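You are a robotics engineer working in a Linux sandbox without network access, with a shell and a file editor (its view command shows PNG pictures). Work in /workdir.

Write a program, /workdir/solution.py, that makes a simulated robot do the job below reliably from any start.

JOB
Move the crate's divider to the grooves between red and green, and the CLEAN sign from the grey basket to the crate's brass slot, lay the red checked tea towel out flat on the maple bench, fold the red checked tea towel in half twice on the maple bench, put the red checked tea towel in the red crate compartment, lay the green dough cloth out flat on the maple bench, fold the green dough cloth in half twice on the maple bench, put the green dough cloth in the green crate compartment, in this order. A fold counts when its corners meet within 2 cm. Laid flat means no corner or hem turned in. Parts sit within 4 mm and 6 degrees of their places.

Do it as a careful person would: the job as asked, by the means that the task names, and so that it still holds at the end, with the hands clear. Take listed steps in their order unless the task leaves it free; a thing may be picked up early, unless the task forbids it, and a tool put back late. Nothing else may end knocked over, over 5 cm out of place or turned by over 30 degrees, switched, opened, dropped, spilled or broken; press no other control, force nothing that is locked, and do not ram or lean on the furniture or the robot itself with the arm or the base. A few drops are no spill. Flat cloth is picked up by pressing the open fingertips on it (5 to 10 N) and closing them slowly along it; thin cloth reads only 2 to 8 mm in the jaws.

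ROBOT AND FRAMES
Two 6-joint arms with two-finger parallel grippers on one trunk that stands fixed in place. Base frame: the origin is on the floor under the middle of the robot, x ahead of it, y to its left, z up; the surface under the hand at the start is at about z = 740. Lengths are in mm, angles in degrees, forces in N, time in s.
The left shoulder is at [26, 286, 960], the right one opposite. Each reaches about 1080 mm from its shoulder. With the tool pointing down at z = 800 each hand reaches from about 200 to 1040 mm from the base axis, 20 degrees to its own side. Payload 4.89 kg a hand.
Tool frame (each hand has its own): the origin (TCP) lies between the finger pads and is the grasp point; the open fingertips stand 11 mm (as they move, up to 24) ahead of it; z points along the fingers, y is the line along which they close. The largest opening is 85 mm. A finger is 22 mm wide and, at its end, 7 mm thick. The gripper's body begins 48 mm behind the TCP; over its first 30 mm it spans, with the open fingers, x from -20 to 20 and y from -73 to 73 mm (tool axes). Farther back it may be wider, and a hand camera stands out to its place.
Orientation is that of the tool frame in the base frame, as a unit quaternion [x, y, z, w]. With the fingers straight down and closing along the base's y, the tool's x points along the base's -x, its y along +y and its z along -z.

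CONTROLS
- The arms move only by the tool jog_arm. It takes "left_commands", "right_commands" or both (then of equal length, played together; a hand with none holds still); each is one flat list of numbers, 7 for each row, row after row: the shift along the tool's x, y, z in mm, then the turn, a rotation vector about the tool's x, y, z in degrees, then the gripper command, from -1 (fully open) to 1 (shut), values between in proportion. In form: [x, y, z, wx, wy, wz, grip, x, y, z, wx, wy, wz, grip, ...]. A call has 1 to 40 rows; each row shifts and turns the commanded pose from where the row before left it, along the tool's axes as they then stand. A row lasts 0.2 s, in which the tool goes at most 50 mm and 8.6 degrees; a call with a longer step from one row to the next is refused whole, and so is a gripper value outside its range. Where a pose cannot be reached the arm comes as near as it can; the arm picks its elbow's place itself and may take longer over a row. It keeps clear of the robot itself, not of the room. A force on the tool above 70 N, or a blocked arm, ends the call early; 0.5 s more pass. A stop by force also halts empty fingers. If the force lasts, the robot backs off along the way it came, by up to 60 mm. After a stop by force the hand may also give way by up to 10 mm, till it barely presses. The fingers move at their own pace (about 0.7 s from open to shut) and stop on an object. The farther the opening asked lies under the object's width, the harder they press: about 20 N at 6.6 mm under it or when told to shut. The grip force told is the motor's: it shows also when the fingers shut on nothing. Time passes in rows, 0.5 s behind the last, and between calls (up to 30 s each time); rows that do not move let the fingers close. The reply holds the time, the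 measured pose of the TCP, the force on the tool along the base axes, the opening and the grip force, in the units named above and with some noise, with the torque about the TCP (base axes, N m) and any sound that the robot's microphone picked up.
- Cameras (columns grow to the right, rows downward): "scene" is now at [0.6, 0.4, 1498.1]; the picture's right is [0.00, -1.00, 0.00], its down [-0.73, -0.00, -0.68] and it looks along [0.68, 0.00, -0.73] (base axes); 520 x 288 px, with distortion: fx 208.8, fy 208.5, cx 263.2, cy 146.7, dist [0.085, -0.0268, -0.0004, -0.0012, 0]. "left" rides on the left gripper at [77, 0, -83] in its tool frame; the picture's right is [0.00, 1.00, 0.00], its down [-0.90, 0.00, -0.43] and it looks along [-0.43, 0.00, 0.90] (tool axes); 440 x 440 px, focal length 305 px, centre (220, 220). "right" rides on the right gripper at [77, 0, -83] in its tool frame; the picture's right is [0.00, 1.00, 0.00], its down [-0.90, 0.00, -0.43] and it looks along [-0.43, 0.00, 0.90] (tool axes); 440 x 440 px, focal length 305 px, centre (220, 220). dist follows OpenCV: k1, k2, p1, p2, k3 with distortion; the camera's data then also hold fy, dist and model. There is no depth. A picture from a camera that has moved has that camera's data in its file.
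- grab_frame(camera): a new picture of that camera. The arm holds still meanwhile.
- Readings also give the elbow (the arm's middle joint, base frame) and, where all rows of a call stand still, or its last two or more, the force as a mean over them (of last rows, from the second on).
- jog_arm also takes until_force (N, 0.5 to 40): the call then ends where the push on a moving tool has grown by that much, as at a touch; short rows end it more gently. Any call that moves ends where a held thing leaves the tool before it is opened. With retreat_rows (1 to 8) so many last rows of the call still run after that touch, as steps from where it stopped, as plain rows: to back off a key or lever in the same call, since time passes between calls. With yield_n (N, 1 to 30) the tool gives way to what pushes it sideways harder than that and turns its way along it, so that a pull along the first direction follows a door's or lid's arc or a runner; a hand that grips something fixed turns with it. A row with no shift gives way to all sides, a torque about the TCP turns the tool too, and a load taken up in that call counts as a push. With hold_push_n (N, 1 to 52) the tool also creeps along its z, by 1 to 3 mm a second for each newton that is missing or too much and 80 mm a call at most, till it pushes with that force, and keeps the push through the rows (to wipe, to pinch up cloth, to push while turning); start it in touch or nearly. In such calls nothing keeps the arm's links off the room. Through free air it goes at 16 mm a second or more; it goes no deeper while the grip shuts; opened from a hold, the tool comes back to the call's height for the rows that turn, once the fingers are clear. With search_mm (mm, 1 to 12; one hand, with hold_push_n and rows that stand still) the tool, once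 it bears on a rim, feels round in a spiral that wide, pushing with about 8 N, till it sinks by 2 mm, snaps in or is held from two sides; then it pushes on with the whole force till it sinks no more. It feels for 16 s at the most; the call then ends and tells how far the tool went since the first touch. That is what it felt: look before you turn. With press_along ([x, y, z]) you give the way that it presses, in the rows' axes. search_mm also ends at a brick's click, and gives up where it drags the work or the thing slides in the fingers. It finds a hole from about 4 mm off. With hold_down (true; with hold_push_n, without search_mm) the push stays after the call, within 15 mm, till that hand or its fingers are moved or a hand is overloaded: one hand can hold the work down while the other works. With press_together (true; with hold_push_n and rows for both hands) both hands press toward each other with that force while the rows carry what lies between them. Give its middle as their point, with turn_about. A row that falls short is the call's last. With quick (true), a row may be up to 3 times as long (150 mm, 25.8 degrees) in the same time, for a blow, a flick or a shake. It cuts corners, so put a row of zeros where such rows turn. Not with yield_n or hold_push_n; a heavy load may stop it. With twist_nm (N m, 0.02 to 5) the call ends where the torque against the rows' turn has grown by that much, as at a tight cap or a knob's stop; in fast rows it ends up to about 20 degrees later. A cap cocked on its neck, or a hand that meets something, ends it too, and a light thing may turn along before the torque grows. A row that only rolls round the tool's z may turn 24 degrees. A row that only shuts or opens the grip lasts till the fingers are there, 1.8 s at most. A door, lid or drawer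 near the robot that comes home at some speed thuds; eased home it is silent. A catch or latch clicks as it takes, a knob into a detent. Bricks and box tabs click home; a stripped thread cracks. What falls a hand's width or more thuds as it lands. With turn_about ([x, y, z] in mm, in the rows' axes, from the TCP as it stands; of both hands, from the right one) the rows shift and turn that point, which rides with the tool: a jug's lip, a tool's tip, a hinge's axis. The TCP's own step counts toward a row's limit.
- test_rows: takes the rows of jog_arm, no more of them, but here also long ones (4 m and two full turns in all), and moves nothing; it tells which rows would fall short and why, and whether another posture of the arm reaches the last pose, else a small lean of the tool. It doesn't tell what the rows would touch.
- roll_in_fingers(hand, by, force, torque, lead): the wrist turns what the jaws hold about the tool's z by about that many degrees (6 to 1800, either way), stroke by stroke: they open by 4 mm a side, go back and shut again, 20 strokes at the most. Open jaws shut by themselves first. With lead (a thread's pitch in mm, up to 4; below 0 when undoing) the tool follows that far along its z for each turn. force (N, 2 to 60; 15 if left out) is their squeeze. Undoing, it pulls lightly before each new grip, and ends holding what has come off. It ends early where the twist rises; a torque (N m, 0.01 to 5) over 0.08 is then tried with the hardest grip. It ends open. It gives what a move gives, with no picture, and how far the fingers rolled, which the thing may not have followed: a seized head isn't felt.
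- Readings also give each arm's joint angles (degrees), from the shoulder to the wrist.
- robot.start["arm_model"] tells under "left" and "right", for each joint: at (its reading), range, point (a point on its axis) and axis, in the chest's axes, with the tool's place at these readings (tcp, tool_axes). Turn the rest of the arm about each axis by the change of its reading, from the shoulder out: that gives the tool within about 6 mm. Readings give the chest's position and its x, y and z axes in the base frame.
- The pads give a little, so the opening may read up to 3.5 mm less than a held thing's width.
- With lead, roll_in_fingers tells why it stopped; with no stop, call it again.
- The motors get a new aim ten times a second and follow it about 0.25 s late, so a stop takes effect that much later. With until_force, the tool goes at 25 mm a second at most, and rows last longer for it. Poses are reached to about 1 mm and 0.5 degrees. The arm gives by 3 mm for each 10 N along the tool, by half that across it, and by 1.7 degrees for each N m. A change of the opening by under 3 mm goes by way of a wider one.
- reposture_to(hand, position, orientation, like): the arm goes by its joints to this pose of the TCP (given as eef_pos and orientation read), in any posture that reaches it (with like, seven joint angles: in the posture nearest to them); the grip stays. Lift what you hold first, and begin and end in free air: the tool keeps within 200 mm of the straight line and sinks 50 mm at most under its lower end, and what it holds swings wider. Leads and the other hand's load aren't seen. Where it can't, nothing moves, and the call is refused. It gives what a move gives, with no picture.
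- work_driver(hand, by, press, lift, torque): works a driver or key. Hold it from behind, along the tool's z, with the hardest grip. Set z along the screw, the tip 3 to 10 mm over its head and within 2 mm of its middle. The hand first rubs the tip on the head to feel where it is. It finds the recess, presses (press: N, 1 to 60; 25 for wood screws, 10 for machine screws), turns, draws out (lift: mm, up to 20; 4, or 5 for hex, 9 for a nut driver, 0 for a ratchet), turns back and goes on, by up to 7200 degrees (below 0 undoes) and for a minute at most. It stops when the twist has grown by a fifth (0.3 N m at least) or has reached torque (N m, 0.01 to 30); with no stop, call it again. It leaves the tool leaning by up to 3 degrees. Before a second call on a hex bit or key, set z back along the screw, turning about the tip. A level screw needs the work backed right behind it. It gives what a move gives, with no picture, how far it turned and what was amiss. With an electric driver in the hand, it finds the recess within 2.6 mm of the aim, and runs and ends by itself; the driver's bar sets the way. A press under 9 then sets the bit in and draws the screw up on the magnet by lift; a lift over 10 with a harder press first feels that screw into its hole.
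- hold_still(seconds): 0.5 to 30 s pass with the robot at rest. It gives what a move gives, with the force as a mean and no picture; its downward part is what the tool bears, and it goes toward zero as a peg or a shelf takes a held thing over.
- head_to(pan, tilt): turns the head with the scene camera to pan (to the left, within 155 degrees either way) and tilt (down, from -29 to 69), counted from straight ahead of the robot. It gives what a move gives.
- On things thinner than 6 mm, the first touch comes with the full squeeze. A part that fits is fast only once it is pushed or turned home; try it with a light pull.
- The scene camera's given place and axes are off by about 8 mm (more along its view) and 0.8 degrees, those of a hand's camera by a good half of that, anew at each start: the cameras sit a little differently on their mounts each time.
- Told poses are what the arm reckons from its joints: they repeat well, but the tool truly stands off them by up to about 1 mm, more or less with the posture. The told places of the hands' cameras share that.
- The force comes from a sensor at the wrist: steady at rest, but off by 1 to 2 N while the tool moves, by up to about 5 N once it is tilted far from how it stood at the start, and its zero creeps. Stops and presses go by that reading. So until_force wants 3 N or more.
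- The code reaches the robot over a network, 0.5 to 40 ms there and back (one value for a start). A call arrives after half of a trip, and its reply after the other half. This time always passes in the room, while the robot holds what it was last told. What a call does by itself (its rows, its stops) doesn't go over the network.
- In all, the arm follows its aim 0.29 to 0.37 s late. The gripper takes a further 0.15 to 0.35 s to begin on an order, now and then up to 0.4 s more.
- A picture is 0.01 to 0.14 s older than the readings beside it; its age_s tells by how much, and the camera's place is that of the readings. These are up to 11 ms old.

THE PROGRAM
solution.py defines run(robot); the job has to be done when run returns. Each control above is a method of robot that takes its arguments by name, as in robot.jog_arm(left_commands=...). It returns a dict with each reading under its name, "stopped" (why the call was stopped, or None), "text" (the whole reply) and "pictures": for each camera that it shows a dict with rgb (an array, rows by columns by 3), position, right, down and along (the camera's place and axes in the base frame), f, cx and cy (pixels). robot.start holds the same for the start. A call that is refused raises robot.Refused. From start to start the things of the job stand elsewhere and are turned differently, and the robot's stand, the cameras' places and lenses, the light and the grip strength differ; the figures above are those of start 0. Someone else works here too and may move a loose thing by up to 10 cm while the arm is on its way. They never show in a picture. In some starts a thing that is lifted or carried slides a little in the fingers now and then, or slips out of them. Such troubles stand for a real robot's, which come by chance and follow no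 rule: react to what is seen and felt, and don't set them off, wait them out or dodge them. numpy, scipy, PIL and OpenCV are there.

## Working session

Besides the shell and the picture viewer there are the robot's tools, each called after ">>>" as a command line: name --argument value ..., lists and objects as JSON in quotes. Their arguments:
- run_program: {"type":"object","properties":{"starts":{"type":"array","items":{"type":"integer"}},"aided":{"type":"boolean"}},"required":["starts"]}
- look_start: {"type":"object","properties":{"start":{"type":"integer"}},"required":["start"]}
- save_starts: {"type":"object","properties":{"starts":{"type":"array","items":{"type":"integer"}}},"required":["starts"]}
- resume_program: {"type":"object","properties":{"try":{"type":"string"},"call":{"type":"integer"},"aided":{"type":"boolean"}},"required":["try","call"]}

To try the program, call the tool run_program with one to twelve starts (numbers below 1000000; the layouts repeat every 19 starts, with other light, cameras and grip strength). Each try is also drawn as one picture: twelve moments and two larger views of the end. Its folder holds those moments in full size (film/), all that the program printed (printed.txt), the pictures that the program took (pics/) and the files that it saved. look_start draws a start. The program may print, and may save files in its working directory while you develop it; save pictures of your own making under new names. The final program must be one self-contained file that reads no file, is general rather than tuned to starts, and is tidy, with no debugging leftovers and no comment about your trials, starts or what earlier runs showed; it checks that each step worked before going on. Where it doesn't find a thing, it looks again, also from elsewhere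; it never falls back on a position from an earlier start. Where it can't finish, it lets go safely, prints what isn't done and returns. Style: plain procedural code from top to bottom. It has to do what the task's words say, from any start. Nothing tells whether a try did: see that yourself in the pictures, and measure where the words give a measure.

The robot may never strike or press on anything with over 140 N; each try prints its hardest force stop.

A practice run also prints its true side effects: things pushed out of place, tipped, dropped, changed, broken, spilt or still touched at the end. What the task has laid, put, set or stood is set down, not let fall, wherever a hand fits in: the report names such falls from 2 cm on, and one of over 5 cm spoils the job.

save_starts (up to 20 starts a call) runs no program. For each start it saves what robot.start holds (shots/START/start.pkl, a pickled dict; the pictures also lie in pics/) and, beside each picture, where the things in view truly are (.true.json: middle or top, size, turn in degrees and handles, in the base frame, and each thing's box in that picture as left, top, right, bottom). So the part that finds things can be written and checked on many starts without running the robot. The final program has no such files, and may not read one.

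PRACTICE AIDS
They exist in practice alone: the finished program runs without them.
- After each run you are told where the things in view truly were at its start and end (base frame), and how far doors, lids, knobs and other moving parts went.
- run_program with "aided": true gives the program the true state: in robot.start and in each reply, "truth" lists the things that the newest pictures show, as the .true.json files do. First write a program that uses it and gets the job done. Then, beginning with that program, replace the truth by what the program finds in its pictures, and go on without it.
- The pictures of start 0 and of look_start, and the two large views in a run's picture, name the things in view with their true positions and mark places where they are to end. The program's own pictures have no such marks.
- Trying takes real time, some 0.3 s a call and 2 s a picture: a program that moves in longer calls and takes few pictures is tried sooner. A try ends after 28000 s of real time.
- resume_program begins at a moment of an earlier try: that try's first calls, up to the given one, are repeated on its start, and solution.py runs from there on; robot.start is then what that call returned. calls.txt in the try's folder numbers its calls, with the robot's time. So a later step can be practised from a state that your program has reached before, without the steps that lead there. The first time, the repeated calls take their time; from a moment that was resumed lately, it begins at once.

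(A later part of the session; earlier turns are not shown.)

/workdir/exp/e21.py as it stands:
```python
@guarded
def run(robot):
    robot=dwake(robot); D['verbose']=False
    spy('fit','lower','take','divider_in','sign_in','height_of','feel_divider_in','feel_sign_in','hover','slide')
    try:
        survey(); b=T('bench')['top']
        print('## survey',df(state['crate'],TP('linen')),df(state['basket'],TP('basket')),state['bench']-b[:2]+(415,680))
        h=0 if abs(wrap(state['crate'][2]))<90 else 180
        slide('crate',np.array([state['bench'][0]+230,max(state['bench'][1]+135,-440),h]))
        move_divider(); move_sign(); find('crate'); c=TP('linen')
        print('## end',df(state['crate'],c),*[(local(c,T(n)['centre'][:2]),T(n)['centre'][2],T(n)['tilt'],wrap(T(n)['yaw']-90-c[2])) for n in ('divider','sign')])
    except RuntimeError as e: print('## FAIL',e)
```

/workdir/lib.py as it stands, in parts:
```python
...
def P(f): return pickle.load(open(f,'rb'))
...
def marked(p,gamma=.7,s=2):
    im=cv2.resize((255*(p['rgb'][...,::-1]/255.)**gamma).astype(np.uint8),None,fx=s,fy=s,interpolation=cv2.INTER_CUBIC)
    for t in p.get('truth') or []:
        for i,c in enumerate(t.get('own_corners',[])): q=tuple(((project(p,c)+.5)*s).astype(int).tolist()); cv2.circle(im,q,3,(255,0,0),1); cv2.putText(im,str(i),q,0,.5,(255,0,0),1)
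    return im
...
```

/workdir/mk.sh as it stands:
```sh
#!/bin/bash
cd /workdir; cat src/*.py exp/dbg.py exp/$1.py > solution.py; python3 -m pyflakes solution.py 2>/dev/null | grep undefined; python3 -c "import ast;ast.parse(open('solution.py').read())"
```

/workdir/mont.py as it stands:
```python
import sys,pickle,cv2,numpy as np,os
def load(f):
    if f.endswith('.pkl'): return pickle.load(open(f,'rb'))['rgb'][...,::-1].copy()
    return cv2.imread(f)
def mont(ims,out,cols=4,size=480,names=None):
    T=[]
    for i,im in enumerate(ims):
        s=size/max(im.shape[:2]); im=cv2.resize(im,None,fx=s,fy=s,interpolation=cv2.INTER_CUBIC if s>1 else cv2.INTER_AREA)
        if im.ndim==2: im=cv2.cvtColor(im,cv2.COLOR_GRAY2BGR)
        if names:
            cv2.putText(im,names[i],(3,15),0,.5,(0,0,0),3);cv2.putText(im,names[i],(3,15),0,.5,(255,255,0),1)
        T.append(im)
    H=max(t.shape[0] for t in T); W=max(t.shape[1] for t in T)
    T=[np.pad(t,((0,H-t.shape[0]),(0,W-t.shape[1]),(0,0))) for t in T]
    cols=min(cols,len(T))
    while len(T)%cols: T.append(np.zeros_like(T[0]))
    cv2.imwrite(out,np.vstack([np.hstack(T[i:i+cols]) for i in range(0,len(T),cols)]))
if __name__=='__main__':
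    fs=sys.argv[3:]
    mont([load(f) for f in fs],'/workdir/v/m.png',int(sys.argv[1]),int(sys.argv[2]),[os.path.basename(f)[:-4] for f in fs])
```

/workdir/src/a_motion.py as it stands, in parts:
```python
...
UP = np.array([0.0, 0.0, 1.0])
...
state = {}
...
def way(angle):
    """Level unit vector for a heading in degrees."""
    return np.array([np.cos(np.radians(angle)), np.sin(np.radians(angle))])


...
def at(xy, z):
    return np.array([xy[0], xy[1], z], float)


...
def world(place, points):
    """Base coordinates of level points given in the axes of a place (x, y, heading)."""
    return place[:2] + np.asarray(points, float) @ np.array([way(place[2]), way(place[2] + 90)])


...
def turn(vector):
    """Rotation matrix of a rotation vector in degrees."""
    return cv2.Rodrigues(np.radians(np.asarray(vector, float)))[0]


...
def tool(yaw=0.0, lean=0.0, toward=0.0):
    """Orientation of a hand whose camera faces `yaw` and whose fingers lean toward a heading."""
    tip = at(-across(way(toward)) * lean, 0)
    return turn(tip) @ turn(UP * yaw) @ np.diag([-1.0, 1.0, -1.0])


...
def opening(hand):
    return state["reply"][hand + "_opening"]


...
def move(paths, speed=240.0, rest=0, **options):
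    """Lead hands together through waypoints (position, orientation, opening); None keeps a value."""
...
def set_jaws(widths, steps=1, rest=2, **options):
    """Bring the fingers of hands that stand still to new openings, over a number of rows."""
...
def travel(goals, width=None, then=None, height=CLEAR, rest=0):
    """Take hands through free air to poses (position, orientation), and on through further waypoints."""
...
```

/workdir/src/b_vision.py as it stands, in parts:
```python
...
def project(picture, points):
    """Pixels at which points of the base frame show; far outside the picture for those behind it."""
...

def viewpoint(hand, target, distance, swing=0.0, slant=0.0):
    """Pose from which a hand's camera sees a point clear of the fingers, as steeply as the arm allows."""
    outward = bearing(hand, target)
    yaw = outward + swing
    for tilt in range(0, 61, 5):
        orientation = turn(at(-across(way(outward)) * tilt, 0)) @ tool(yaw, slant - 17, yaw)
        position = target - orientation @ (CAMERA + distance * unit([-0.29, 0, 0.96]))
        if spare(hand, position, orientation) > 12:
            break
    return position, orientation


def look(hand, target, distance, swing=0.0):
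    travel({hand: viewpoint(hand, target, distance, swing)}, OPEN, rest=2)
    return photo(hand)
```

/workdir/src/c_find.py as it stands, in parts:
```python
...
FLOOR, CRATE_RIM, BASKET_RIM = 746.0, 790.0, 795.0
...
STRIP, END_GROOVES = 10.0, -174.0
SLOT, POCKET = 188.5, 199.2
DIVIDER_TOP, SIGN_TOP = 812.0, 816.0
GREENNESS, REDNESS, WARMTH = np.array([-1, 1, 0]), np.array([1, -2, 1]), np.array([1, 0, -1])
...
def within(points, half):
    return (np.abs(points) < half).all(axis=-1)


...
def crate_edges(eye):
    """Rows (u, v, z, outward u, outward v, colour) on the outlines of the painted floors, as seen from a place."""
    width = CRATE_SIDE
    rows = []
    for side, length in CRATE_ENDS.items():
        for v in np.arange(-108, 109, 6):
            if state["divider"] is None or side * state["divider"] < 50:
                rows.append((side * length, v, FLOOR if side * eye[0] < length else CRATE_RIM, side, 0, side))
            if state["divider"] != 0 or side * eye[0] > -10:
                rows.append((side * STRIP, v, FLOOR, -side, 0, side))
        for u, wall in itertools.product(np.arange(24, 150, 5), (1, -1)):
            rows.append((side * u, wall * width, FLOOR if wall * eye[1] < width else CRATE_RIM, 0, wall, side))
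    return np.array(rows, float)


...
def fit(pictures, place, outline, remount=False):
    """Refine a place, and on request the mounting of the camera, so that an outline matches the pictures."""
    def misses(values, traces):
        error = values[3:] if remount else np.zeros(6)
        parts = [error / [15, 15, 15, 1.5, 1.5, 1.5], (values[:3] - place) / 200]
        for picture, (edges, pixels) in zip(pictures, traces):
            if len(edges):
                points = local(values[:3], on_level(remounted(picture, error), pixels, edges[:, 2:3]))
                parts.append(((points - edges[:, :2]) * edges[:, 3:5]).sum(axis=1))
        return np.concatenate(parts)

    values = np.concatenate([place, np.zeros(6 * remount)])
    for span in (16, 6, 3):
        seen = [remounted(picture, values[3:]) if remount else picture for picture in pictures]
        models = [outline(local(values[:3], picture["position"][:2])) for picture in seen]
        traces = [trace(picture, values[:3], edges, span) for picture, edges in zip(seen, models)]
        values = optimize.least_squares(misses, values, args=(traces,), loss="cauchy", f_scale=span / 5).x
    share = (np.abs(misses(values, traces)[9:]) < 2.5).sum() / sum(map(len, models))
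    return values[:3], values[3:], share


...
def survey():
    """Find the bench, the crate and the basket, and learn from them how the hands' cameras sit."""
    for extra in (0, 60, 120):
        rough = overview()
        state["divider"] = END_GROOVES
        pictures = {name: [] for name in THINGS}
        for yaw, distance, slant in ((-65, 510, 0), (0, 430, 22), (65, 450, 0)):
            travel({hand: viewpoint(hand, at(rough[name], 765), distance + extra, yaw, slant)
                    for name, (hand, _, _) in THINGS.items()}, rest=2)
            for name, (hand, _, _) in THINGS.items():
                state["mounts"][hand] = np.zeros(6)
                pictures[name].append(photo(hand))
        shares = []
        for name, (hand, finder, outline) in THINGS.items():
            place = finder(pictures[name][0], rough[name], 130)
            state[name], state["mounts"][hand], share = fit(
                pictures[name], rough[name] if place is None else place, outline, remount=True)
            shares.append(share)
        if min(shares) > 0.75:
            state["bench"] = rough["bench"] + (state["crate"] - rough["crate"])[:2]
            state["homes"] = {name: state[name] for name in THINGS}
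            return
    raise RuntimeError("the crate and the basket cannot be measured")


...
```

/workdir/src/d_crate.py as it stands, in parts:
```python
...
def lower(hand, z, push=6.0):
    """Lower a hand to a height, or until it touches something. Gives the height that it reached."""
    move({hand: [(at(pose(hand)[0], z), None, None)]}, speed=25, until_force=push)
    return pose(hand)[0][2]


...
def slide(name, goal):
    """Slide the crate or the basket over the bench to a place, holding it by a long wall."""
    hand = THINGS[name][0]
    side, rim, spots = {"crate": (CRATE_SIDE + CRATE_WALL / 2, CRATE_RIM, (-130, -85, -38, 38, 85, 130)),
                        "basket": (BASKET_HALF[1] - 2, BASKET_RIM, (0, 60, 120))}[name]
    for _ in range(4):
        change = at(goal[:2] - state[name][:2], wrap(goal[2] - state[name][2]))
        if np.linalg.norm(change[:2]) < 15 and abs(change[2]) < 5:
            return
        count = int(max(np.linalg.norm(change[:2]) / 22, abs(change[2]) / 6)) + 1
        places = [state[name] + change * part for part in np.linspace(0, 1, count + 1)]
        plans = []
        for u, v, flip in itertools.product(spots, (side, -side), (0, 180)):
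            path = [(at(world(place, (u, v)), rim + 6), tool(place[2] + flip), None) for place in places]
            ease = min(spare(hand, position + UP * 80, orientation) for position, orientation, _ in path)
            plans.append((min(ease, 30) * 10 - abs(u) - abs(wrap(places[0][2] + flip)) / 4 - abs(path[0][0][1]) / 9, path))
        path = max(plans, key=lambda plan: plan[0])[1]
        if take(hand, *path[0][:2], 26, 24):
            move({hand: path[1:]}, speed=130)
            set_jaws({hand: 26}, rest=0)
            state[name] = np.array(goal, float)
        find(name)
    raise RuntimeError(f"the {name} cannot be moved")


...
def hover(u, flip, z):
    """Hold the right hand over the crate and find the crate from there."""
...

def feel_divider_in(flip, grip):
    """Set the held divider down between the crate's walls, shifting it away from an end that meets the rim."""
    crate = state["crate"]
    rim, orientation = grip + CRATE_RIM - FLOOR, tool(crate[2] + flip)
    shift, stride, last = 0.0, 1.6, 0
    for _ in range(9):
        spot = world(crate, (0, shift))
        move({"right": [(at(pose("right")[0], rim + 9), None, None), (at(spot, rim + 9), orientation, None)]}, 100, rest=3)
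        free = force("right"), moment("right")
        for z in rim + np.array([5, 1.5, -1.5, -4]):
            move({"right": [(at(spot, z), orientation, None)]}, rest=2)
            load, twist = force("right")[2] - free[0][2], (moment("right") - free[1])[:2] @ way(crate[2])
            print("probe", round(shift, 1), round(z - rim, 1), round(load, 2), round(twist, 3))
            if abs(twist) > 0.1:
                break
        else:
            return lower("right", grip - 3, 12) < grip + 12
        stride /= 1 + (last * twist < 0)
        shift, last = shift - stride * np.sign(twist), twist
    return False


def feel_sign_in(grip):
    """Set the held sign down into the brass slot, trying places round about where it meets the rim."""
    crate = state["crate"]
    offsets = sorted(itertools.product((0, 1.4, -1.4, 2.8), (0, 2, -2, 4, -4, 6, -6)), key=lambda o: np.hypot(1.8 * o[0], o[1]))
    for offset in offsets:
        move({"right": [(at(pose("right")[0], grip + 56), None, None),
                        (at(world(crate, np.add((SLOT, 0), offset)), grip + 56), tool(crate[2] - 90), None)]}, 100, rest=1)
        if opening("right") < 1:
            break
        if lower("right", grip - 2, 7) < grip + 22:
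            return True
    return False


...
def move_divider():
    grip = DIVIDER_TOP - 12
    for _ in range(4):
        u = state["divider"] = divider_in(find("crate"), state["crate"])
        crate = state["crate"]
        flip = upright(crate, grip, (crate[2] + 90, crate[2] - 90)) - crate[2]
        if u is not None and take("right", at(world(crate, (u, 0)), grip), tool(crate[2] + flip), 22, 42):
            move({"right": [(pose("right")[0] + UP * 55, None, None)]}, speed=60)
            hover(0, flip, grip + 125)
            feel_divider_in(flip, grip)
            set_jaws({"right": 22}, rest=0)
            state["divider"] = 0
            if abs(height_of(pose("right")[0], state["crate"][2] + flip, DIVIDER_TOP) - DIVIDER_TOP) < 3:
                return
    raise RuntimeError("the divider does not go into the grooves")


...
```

View /workdir/v/m.png

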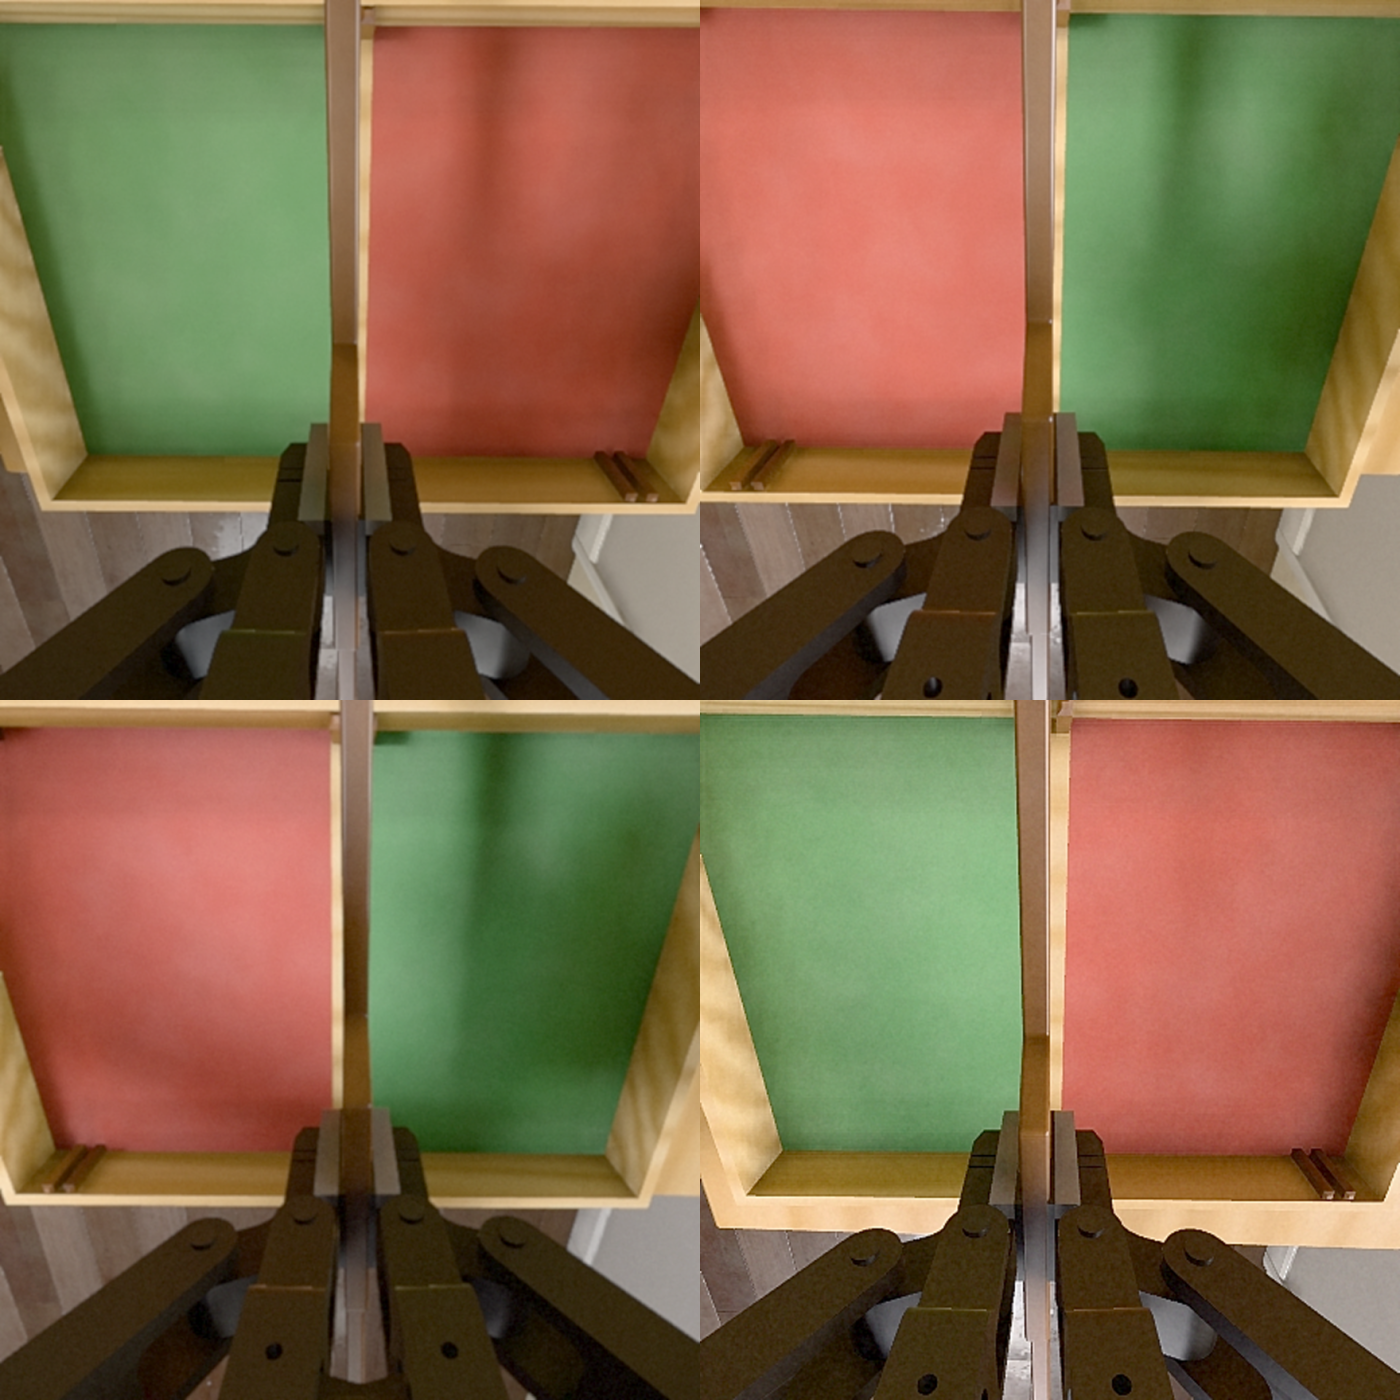

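```bash
cd /workdir
python3 - <<'E'
s=open('src/c_find.py').read()
s=s.replace('''            if state["divider"] != 0 or side * eye[0] > -10:''','''            if state["divider"] == END_GROOVES or side * eye[0] > 25:''')
s=s.replace('''    share = (np.abs(misses(values, traces)[9:]) < 2.5).sum() / sum(map(len, models))
''','''    shown = sum(within(project(picture, np.column_stack([world(values[:3], edges[:, :2]), edges[:, 2]])) - 220, 215).sum()
                for picture, edges in zip(seen, models))
    share = (np.abs(misses(values, traces)[9:]) < 2.5).sum() / max(shown, 80)
''')
s=s.replace('''        for yaw, distance, slant in ((-65, 510, 0), (0, 430, 22), (65, 450, 0)):
            travel({hand: viewpoint(hand, at(rough[name], 765), distance + extra, yaw, slant)
''','''        for yaw, distance, aside in ((-70, 510, 0), (0, 340, 100), (0, 340, -100), (70, 450, 0)):
            travel({hand: viewpoint(hand, at(rough[name][:2] + (aside, 0), 765), distance + extra, yaw)
''')
s=s.replace("if min(shares) > 0.75","if min(shares) > 0.65")
open('src/c_find.py','w').write(s)
s=open('src/d_crate.py').read()
s=s.replace("abs(change[2]) < 5:","abs(change[2]) < 12:")
a=s.index('def feel_divider_in'); b=s.index('def feel_sign_in')
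s=s[:a]+'''def ease_divider_in(flip, grip):
    """Work the held divider into the grooves, first one lower corner and then the other. Tells whether it went down."""
    crate = state["crate"]

    def held(u, v, z, tilt, yaw):
        twist = turn(UP * yaw) @ turn(at(way(crate[2]) * -tilt, 0))
        corner = at(world(crate, (u, DIVIDER_HALF + v)), CRATE_RIM + z)
        return corner + twist @ at(way(crate[2] - 90) * DIVIDER_HALF, grip - FLOOR), twist @ tool(crate[2] + flip), None

    sway = [1, -1] * 3 + [0]
    first = [held(5 * side, -2.5, z, 4.5, 0) for side, z in zip(sway, np.linspace(-2, -10, 7))]
    shove = [held(0, 4.5, -11, 4.5, 0), held(0, 3.2, -11, 4.5, 0)]
    second = [held(0, 3.2, -11, tilt, 1.3 * side) for side, tilt in zip(sway, np.linspace(2.2, 0, 7))]
    move({"right": [held(0, -2.5, 12, 4.5, 0)]}, speed=100)
    stopped = move({"right": first + shove + second}, speed=20, until_force=10)
    return not stopped and lower("right", grip - 3, 12) < grip + 8


def regrip_divider(flip, grip):
    """Stand the held divider aslant on the crate's floor and take it anew at the right height."""
    travel({"right": (at(world(state["crate"], (-90, 0)), grip + 35), tool(state["crate"][2] + flip + 25))}, height=grip + 90)
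    lower("right", grip - 6, 10)
    set_jaws({"right": 13}, rest=0)
    lower("right", grip)
    set_jaws({"right": 0}, rest=0)


'''+s[b:]
s=s.replace('''            hover(0, flip, grip + 125)
            feel_divider_in(flip, grip)
''','''            state["divider"] = None
            for _ in range(4):
                hover(0, flip, grip + 125)
                if opening("right") < 2 or ease_divider_in(flip, grip):
                    break
                regrip_divider(flip, grip)
''')
open('src/d_crate.py','w').write(s)
s=open('src/c_find.py').read()
s=s.replace("DIVIDER_TOP, SIGN_TOP = 812.0, 816.0","DIVIDER_HALF, DIVIDER_TOP, SIGN_TOP = 120.5, 812.0, 816.0")
open('src/c_find.py','w').write(s)
s=open('src/b_vision.py').read()
s=s.replace(", swing=0.0, slant=0.0):",", swing=0.0):").replace("tool(yaw, slant - 17, yaw)","tool(yaw, -17, yaw)")
open('src/b_vision.py','w').write(s)
E
sed -i "s/feel_divider_in'/ease_divider_in','regrip_divider'/" exp/e21.py; ./mk.sh e21; grep -v '^> fit' runs/032_start34/log.txt | cut -c1-160 | sed -n 5,16p
```

```text
> take #21 t=34 (right [ 765.4 -330. 796. ] arr 26 24) -> True
> slide #25 t=40 (crate [ 718.5 -440. 0. ]) -> None
> divider_in #27 t=42 (pic [ 714.4 -442.6 -2.4]) -> -174.00
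> lower #29 t=48 (right 800.00) -> 800.50
> take #30 t=50 (right [ 540.6 -435.4 800. ] arr 22 42) -> True
> hover #33 t=54 (0 90.00 925.00) -> None
probe 0.0 5.0 -0.4 0.013
probe 0.0 1.5 0.8 0.001
probe 0.0 -1.5 8.6 -0.214
probe 1.6 5.0 0.2 -0.006
probe 1.6 1.5 1.6 -0.09
probe 1.6 -1.5 6.7 -0.042
```

>>> run_program --starts '[21,23,28,31,34,37]' --aided true

```text
start 21: the program ran to its end; ended at 62 s after 42 calls; force stops 0; side effects: none; picture: runs/033_start21/film.png
truly, at the start (base frame, mm): linen crate middle [693.0, -387.0, 765.0], turned -163.0 degrees; crate divider middle [741.0, -547.0, 779.0], turned -163.0 degrees; clean sign middle [432.0, 245.0, 781.0], turned -87.0 degrees; red checked tea towel middle [713.0, 262.0, 759.0], its own corners [[805.0, 376.0, 746.0], [609.0, 366.0, 768.0], [649.0, 149.0, 747.0], [806.0, 160.0, 749.0]], 32% lying open; maple bench top [810.0, -10.0, 740.0], turned 90.0 degrees; red crate compartment top [722.0, -481.0, 746.0], turned -163.0 degrees; green dough cloth middle [541.0, 252.0, 758.0], its own corners [[613.0, 339.0, 767.0], [441.0, 341.0, 753.0], [455.0, 148.0, 745.0], [640.0, 162.0, 745.0]], 46% lying open; green crate compartment top [665.0, -291.0, 746.0], turned -163.0 degrees; grey wash basket middle [625.0, 256.0, 767.0], turned -87.0 degrees
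truly, at the end (base frame, mm): linen crate middle [602.0, -446.0, 765.0], turned -98.0 degrees; crate divider middle [768.0, -470.0, 779.0], turned -98.0 degrees; clean sign middle [432.0, 245.0, 781.0], turned -87.0 degrees; red checked tea towel middle [713.0, 262.0, 759.0], its own corners [[805.0, 376.0, 746.0], [609.0, 366.0, 768.0], [649.0, 149.0, 747.0], [806.0, 160.0, 749.0]], 32% lying open; maple bench top [810.0, -10.0, 740.0], turned 90.0 degrees; red crate compartment top [700.0, -460.0, 746.0], turned -98.0 degrees; green dough cloth middle [541.0, 252.0, 758.0], its own corners [[613.0, 339.0, 767.0], [441.0, 341.0, 753.0], [455.0, 148.0, 745.0], [640.0, 162.0, 745.0]], 46% lying open; green crate compartment top [504.0, -432.0, 746.0], turned -98.0 degrees; grey wash basket middle [625.0, 256.0, 767.0], turned -87.0 degrees

start 23: the program ran to its end; ended at 104 s after 61 calls; force stops 0; side effects: none; picture: runs/033_start23/film.png
truly, at the start (base frame, mm): linen crate middle [749.0, -103.0, 765.0], turned -85.0 degrees; crate divider middle [916.0, -89.0, 779.0], turned -85.0 degrees; clean sign middle [426.0, 514.0, 781.0], turned -92.0 degrees; red checked tea towel middle [707.0, 504.0, 759.0], its own corners [[809.0, 609.0, 746.0], [614.0, 618.0, 768.0], [632.0, 398.0, 747.0], [790.0, 394.0, 749.0]], 32% lying open; maple bench top [810.0, 190.0, 740.0], turned 90.0 degrees; red crate compartment top [847.0, -94.0, 746.0], turned -85.0 degrees; green dough cloth middle [535.0, 511.0, 758.0], its own corners [[614.0, 590.0, 767.0], [444.0, 609.0, 753.0], [439.0, 415.0, 745.0], [625.0, 412.0, 745.0]], 46% lying open; green crate compartment top [650.0, -111.0, 746.0], turned -85.0 degrees; grey wash basket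 middle [618.0, 507.0, 767.0], turned -92.0 degrees
truly, at the end (base frame, mm): linen crate middle [624.0, -352.0, 765.0], turned -89.0 degrees; crate divider middle [617.0, -353.0, 779.0], turned -89.0 degrees; clean sign middle [429.0, -356.0, 781.0], turned -89.0 degrees; red checked tea towel middle [705.0, 323.0, 759.0], its own corners [[808.0, 428.0, 746.0], [612.0, 437.0, 768.0], [632.0, 217.0, 746.0], [790.0, 213.0, 749.0]], 32% lying open; maple bench top [810.0, 190.0, 740.0], turned 90.0 degrees; red crate compartment top [722.0, -351.0, 746.0], turned -89.0 degrees; green dough cloth middle [533.0, 330.0, 758.0], its own corners [[613.0, 409.0, 767.0], [442.0, 427.0, 753.0], [438.0, 233.0, 745.0], [624.0, 230.0, 745.0]], 46% lying open; green crate compartment top [524.0, -354.0, 746.0], turned -89.0 degrees

start 28: the program ran to its end; ended at 110 s after 61 calls; force stops 0; side effects: none; picture: runs/033_start28/film.png
truly, at the start (base frame, mm): linen crate middle [706.0, -254.0, 765.0], turned 87.0 degrees; crate divider middle [538.0, -246.0, 779.0], turned 87.0 degrees; clean sign middle [490.0, 505.0, 781.0], turned -95.0 degrees; red checked tea towel middle [770.0, 482.0, 759.0], its own corners [[877.0, 582.0, 746.0], [682.0, 600.0, 768.0], [691.0, 380.0, 747.0], [848.0, 369.0, 749.0]], 32% lying open; maple bench top [860.0, 190.0, 740.0], turned 90.0 degrees; red crate compartment top [607.0, -249.0, 746.0], turned 87.0 degrees; green dough cloth middle [598.0, 497.0, 758.0], its own corners [[682.0, 573.0, 766.0], [512.0, 599.0, 753.0], [498.0, 405.0, 745.0], [684.0, 394.0, 745.0]], 46% lying open; green crate compartment top [805.0, -258.0, 746.0], turned 87.0 degrees; grey wash basket middle [682.0, 489.0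, 767.0], turned -95.0 degrees
truly, at the end (base frame, mm): linen crate middle [661.0, -361.0, 765.0], turned 90.0 degrees; crate divider middle [668.0, -360.0, 779.0], turned 90.0 degrees; clean sign middle [857.0, -360.0, 781.0], turned 90.0 degrees; red checked tea towel middle [770.0, 283.0, 759.0], its own corners [[878.0, 383.0, 746.0], [683.0, 401.0, 768.0], [691.0, 181.0, 746.0], [849.0, 168.0, 749.0]], 32% lying open; maple bench top [860.0, 190.0, 740.0], turned 90.0 degrees; red crate compartment top [563.0, -362.0, 746.0], turned 90.0 degrees; green dough cloth middle [599.0, 298.0, 758.0], its own corners [[683.0, 374.0, 766.0], [513.0, 400.0, 753.0], [498.0, 206.0, 745.0], [684.0, 194.0, 745.0]], 46% lying open; green crate compartment top [761.0, -360.0, 746.0], turned 90.0 degrees

start 31: the program ran to its end; ended at 143 s after 80 calls; force stops 0; side effects: none; picture: runs/033_start31/film.png
truly, at the start (base frame, mm): linen crate middle [649.0, -293.0, 765.0], turned 174.0 degrees; crate divider middle [631.0, -459.0, 779.0], turned 174.0 degrees; clean sign middle [339.0, 385.0, 781.0], turned -89.0 degrees; red checked tea towel middle [620.0, 389.0, 759.0], its own corners [[717.0, 498.0, 746.0], [522.0, 498.0, 768.0], [551.0, 280.0, 747.0], [709.0, 283.0, 749.0]], 32% lying open; maple bench top [710.0, 90.0, 740.0], turned 90.0 degrees; red crate compartment top [639.0, -391.0, 746.0], turned 174.0 degrees; green dough cloth middle [448.0, 388.0, 758.0], its own corners [[524.0, 471.0, 767.0], [353.0, 481.0, 753.0], [357.0, 287.0, 745.0], [543.0, 293.0, 745.0]], 46% lying open; green crate compartment top [659.0, -194.0, 746.0], turned 174.0 degrees; grey wash basket middle [532.0, 388.0, 767.0], turned -89.0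 degrees
truly, at the end (base frame, mm): linen crate middle [515.0, -439.0, 765.0], turned 91.0 degrees; crate divider middle [521.0, -438.0, 779.0], turned 92.0 degrees; clean sign middle [389.0, 286.0, 759.0], turned -92.0 degrees; red checked tea towel middle [618.0, 368.0, 759.0], its own corners [[717.0, 477.0, 746.0], [521.0, 478.0, 768.0], [549.0, 259.0, 747.0], [707.0, 261.0, 749.0]], 32% lying open; maple bench top [710.0, 90.0, 740.0], turned 90.0 degrees; red crate compartment top [417.0, -442.0, 746.0], turned 91.0 degrees; green dough cloth middle [447.0, 368.0, 757.0], its own corners [[523.0, 451.0, 767.0], [351.0, 461.0, 753.0], [359.0, 265.0, 745.0], [540.0, 272.0, 745.0]], 46% lying open; green crate compartment top [615.0, -437.0, 746.0], turned 91.0 degrees; grey wash basket middle [530.0, 367.0, 767.0], turned -90.0 degrees

start 34: the program ran to its end; ended at 139 s after 89 calls; force stops 0; side effects: none; picture: runs/033_start34/film.png
truly, at the start (base frame, mm): linen crate middle [879.0, -377.0, 765.0], turned 10.0 degrees; crate divider middle [850.0, -212.0, 779.0], turned 10.0 degrees; clean sign middle [531.0, 363.0, 781.0], turned -86.0 degrees; red checked tea towel middle [812.0, 384.0, 759.0], its own corners [[902.0, 500.0, 746.0], [707.0, 487.0, 768.0], [750.0, 271.0, 747.0], [907.0, 284.0, 749.0]], 32% lying open; maple bench top [910.0, 90.0, 740.0], turned 90.0 degrees; red crate compartment top [862.0, -280.0, 746.0], turned 10.0 degrees; green dough cloth middle [640.0, 372.0, 758.0], its own corners [[711.0, 460.0, 767.0], [539.0, 460.0, 753.0], [556.0, 266.0, 745.0], [741.0, 284.0, 745.0]], 46% lying open; green crate compartment top [896.0, -475.0, 746.0], turned 10.0 degrees; grey wash basket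 middle [724.0, 378.0, 767.0], turned -86.0 degrees
truly, at the end (base frame, mm): linen crate middle [726.0, -442.0, 765.0], turned 85.0 degrees; crate divider middle [733.0, -441.0, 779.0], turned 85.0 degrees; clean sign middle [921.0, -458.0, 781.0], turned 85.0 degrees; red checked tea towel middle [814.0, 284.0, 759.0], its own corners [[905.0, 399.0, 746.0], [709.0, 387.0, 768.0], [751.0, 171.0, 747.0], [911.0, 183.0, 749.0]], 33% lying open; maple bench top [910.0, 90.0, 740.0], turned 90.0 degrees; red crate compartment top [628.0, -433.0, 746.0], turned 85.0 degrees; green dough cloth middle [642.0, 272.0, 758.0], its own corners [[714.0, 361.0, 766.0], [541.0, 360.0, 754.0], [558.0, 166.0, 745.0], [743.0, 183.0, 745.0]], 47% lying open; green crate compartment top [826.0, -450.0, 746.0], turned 85.0 degrees

start 37: the program ran to its end; ended at 92 s after 54 calls; force stops 0; side effects: none; picture: runs/033_start37/film.png
truly, at the start (base frame, mm): linen crate middle [765.0, -359.0, 765.0], turned -51.0 degrees; crate divider middle [896.0, -255.0, 779.0], turned -51.0 degrees; clean sign middle [488.0, 286.0, 781.0], turned -88.0 degrees; red checked tea towel middle [770.0, 296.0, 759.0], its own corners [[864.0, 408.0, 746.0], [669.0, 403.0, 768.0], [703.0, 185.0, 747.0], [860.0, 192.0, 749.0]], 32% lying open; maple bench top [860.0, 40.0, 740.0], turned 90.0 degrees; red crate compartment top [842.0, -298.0, 746.0], turned -51.0 degrees; green dough cloth middle [598.0, 291.0, 758.0], its own corners [[672.0, 376.0, 766.0], [500.0, 383.0, 753.0], [509.0, 189.0, 745.0], [694.0, 198.0, 745.0]], 46% lying open; green crate compartment top [688.0, -421.0, 746.0], turned -51.0 degrees; grey wash basket middle [681.0, 293.0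, 767.0], turned -88.0 degrees
truly, at the end (base frame, mm): linen crate middle [681.0, -442.0, 765.0], turned -88.0 degrees; crate divider middle [675.0, -444.0, 779.0], turned -88.0 degrees; clean sign middle [486.0, -449.0, 781.0], turned -88.0 degrees; red checked tea towel middle [770.0, 296.0, 759.0], its own corners [[864.0, 408.0, 746.0], [669.0, 403.0, 768.0], [703.0, 185.0, 747.0], [860.0, 192.0, 749.0]], 32% lying open; maple bench top [860.0, 40.0, 740.0], turned 90.0 degrees; red crate compartment top [780.0, -439.0, 746.0], turned -88.0 degrees; green dough cloth middle [598.0, 291.0, 758.0], its own corners [[672.0, 376.0, 766.0], [500.0, 383.0, 753.0], [509.0, 189.0, 745.0], [694.0, 198.0, 745.0]], 46% lying open; green crate compartment top [582.0, -445.0, 746.0], turned -88.0 degrees
```

```bash
cd /workdir && for s in 21 31 34; do echo "== $s"; grep -v '^> fit\|^> lower' runs/033_start$s/log.txt | cut -c1-150 | head -48; done; grep -h '##\|ease' runs/033_start{23,28,37}/log.txt; grep -h '^> fit' runs/033_start{21,23}/log.txt | sed 's/.*->//'
```

```text
== 21
## survey [ 0.3 -1.1 -0.3] [ 0.5 -1.   0.5] [-10.  -16.2]
> take #17 t=22 (right [ 801.3 -307.7 796. ] arr 26 24) -> True
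> take #24 t=36 (right [ 576. -314.9 796. ] arr 26 24) -> True
> take #31 t=46 (right [ 576. -314.8 796. ] arr 26 24) -> True
> take #38 t=57 (right [ 576. -315. 796.] arr 26 24) -> True
## FAIL the crate cannot be moved
== 31
## survey [1.7 0.  0.4] [-0.3  0.5 -0.2] [-6.2 -3.8]
> take #17 t=19 (right [ 528.6 -234.8 796. ] arr 26 24) -> True
> slide #21 t=27 (crate [ 518.8 -440. 0. ]) -> None
> divider_in #23 t=28 (pic [ 520.2 -439.6 1.7]) -> -174.00
> take #26 t=36 (right [ 346.3 -444.8 800. ] arr 22 42) -> True
> hover #29 t=40 (0 -90.00 925.00) -> None
  #32 jog 8r 2s t=52 r [521.6, -436.0, 799.9] F[0.2, -0.4, 0.3] o5.9 g41.7 stopped in row 8 (right hand): the force on the tool changed by as muc 
> ease_divider_in #32 t=52 (-90.00 800.00) -> True
  #36 jog 3r 1s t=57 r [522.3, -435.9, 835.9] F[-0.2, -0.1, 0.6] o0.0 g34.7 stopped in row 3 (right hand): the force on the tool changed by as muc 
> height_of #37 t=58 ([ 521.6 -436. 799.9] -88.54 812.00) -> 811.90
> take #40 t=64 (left [540.1 272.1 801. ] arr 26 24) -> True
> slide #44 t=69 (basket [538.5 367.6 180.8]) -> None
> sign_in #46 t=76 (pic [537.7 366.9 180.5]) -> [337. 367.]
> take #49 t=81 (right [337. 367. 822.] arr 24 25) -> True
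  #51 jog 28r 3s t=85 r [421.4, 185.1, 893.8] F[0.1, -0.4, -0.8] o0.0 g31.2 stopped in row 9 (right hand): the held thing left the tool; the comma 
> hover #56 t=93 (188.50 -90 942.00) -> None
> feel_sign_in #57 t=95 (822.00) -> False
> height_of #62 t=104 ([ 709.4 -435. 877.8] -88.29 816.00) -> 809.60
> slide #65 t=109 (basket [536.9 366.6 180.5]) -> None
> sign_in #67 t=114 (pic [536.9 366.6 180.5]) -> None
> slide #70 t=120 (basket [536.7 366.9 180.5]) -> None
> sign_in #72 t=125 (pic [536.7 366.9 180.5]) -> None
> slide #75 t=132 (basket [536.9 366.9 180.5]) -> None
> sign_in #77 t=137 (pic [536.9 366.9 180.5]) -> None
## FAIL the sign does not go into the slot
== 34
## survey [ 1.9  0.3 -0.4] [-0.   0.2  0.3] [-6.2 -6.2]
> take #45 t=52 (right [ 750.7 -368.7 796. ] arr 26 24) -> True
> slide #49 t=60 (crate [ 718.8 -440. 0. ]) -> None
> divider_in #51 t=61 (pic [ 729.6 -445.2 355.3]) -> -174.00
> take #54 t=69 (right [ 556.2 -431. 800. ] arr 22 42) -> True
> hover #57 t=73 (0 90.00 925.00) -> None
> ease_divider_in #60 t=85 (90.00 800.00) -> True
  #64 jog 3r 1s t=91 r [733.1, -442.8, 835.3] F[0.0, -0.7, 1.3] o0.0 g14.1 stopped in row 3 (right hand): the force on the tool changed by as muc 
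> height_of #65 t=92 ([ 733.2 -442.5 800. ] 445.38 812.00) -> 811.30
> take #68 t=98 (left [738.9 263.1 801. ] arr 26 24) -> True
> slide #72 t=104 (basket [730.2 278.3 184.3]) -> None
> sign_in #74 t=109 (pic [729.3 278. 184.3]) -> [532.7 262.9]
> take #77 t=114 (right [532.7 262.9 822. ] arr 24 25) -> True
> hover #80 t=122 (188.50 -90 942.00) -> None
> feel_sign_in #82 t=128 (822.00) -> True
  #86 jog 6r 1s t=134 r [919.8, -459.3, 839.0] F[-0.8, -0.7, 0.7] o0.0 g13.9 stopped in row 6 (right hand): the force on the tool changed by as muc 
> height_of #87 t=135 ([ 920.1 -459.1 821.9] 265.13 816.00) -> 815.00
## end [ 1.5 -0.4  0.1] (array([0.4, 1.6]), 779.0, 0, np.float64(0.0)) (array([189.2,   1.1]), 781.0, 0, np.float64(0.0))
## survey [ 0.5 -1.2 -0.1] [0.1 0.1 0.2] [-9.1  5.6]
> ease_divider_in #32 t=52 (90.00 800.00) -> True
## end [ 1.2 -0.5  0.2] (array([0.5, 0.9]), 779.0, 0, np.float64(0.0)) (array([188.5,   0.6]), 781.0, 0, np.float64(0.0))
## survey [ 1.  -0.1  0.6] [-1.9 -1.2  0.4] [-8.5 -6.5]
> ease_divider_in #32 t=54 (-90.00 800.00) -> True
## end [ 1.8 -0.5  0.4] (array([0.5, 1. ]), 779.0, 0, np.float64(0.0)) (array([189.5,   1. ]), 781.0, 0, np.float64(0.0))
## survey [ 0.2 -0.1 -0.3] [0.5 0.7 0. ] [-4.3 -4.2]
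> ease_divider_in #32 t=52 (90.00 800.00) -> True
## end [ 0.2  0.1 -0.1] (array([-0.4,  1.8]), 779.0, 0, np.float64(0.0)) (array([188.6,   0.2]), 781.0, 0, np.float64(0.0))
 ([ 692. -380.2 106.7] [ 0.8 -2.7 -1.2 0.9 -0. -0.6] 0.99)
 ([630.7 257.3 183.5] [-1.1 0.6 2.4 -0.3 0.1 0.3] 0.98)
 ([ 595.7 -444.5 171.8] [] 1.00)
 ([ 595.7 -444.5 171.8] [] 1.00)
 ([ 595.7 -444.6 171.8] [] 1.00)
 ([ 596.1 -445.4 172. ] [] 1.00)
 ([ 741.9 -102.4 184.9] [ 1.4 -3. -5.5 0.2 0. 0. ] 1.00)
 ([624.1 506.7 178.2] [ 4.4 -0.3 3. -0. -0.6 0.3] 0.97)
 ([ 616.9 -348.8 181.1] [] 1.00)
 ([ 617.2 -348.5 181.1] [] 1.00)
 ([ 616.3 -348.3 181.1] [] 0.93)
 ([623. 325.8 178.4] [] 0.99)
 ([ 616.8 -350.9 181.2] [] 0.94)
 ([ 616.3 -351.6 181.2] [] 1.00)
```

```bash
cd /workdir && sed -n 22,29p runs/033_start21/calls.txt | cut -c1-330; head -22 runs/033_start34/log.txt | cut -c1-190; python3 - <<'E'
exec(open('lib.py').read())
ims=[marked(P(f)) for f in sorted(glob.glob('runs/033_start31/p*.pkl')) if 'p046' in f or 'p065' in f or 'p067' in f]+[marked(P(sorted(glob.glob('runs/033_start21/p*.pkl'))[-1]))]
mont(ims,'v/m.png',2,600)
E
```

```text
22 32.4 s jog_arm
23 34.0 s jog_arm
24 35.5 s jog_arm
25 36.5 s jog_arm
26 37.9 s jog_arm
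27 40.5 s jog_arm
28 40.5 s grab_frame
29 43.4 s jog_arm
> fit #14 t=14 ((pic pic pic pic) [ 882. -400. 280.] ) -> ([ 886.3 -395.8 279.9] [ 22.5 -17.8 -8.8 -2.1 -2.9 -0.7] 0.60)
> fit #14 t=14 ((pic pic pic pic) [736. 380. 182.] ) -> ([730.2 378. 184.3] [-0.6 0.7 -4.3 0. -0.3 -0.2] 0.95)
> fit #28 t=29 ((pic pic pic pic) [ 882. -400. 280.] ) -> ([ 887.4 -396. 280.8] [ 23.3 -19.5 -4.6 -2. -2.7 -1.4] 0.59)
> fit #28 t=29 ((pic pic pic pic) [736. 380. 182.] ) -> ([730.4 378.3 184.4] [-0. 0.8 -4. 0. -0.3 -0.3] 1.00)
> fit #42 t=43 ((pic pic pic pic) [ 882. -394. 280.] ) -> ([ 880.8 -385.2 279.6] [ -7.5 -1.6 -14.3 0.7 0.3 0.3] 0.98)
> fit #42 t=43 ((pic pic pic pic) [736. 380. 182.] ) -> ([730.2 378.3 184.3] [ 0.3 0.2 -3.3 -0. -0.3 -0.3] 1.00)
## survey [ 1.9  0.3 -0.4] [-0.   0.2  0.3] [-6.2 -6.2]
> lower #44 t=51 (right 796.00) -> 796.30
> take #45 t=52 (right [ 750.7 -368.7 796. ] arr 26 24) -> True
> fit #49 t=60 ((pic) [ 730.8 -446. 355. ] ) -> ([ 729.7 -445.3 355.3] [] 1.00)
> slide #49 t=60 (crate [ 718.8 -440. 0. ]) -> None
> fit #51 t=61 ((pic) [ 729.7 -445.3 355. ] ) -> ([ 729.6 -445.2 355.3] [] 1.00)
> divider_in #51 t=61 (pic [ 729.6 -445.2 355.3]) -> -174.00
> lower #53 t=68 (right 800.00) -> 800.10
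> take #54 t=69 (right [ 556.2 -431. 800. ] arr 22 42) -> True
> fit #57 t=73 ((pic) [ 729.6 -445.2 355.3] ) -> ([ 732.1 -445.1 355.4] [] 0.74)
> hover #57 t=73 (0 90.00 925.00) -> None
> lower #60 t=85 (right 797.00 12) -> 800.00
> ease_divider_in #60 t=85 (90.00 800.00) -> True
  #64 jog 3r 1s t=91 r [733.1, -442.8, 835.3] F[0.0, -0.7, 1.3] o0.0 g14.1 stopped in row 3 (right hand): the force on the tool changed by as muc 
> lower #64 t=91 (right 831.00 5) -> 835.30
> height_of #65 t=92 ([ 733.2 -442.5 800. ] 445.38 812.00) -> 811.30
```

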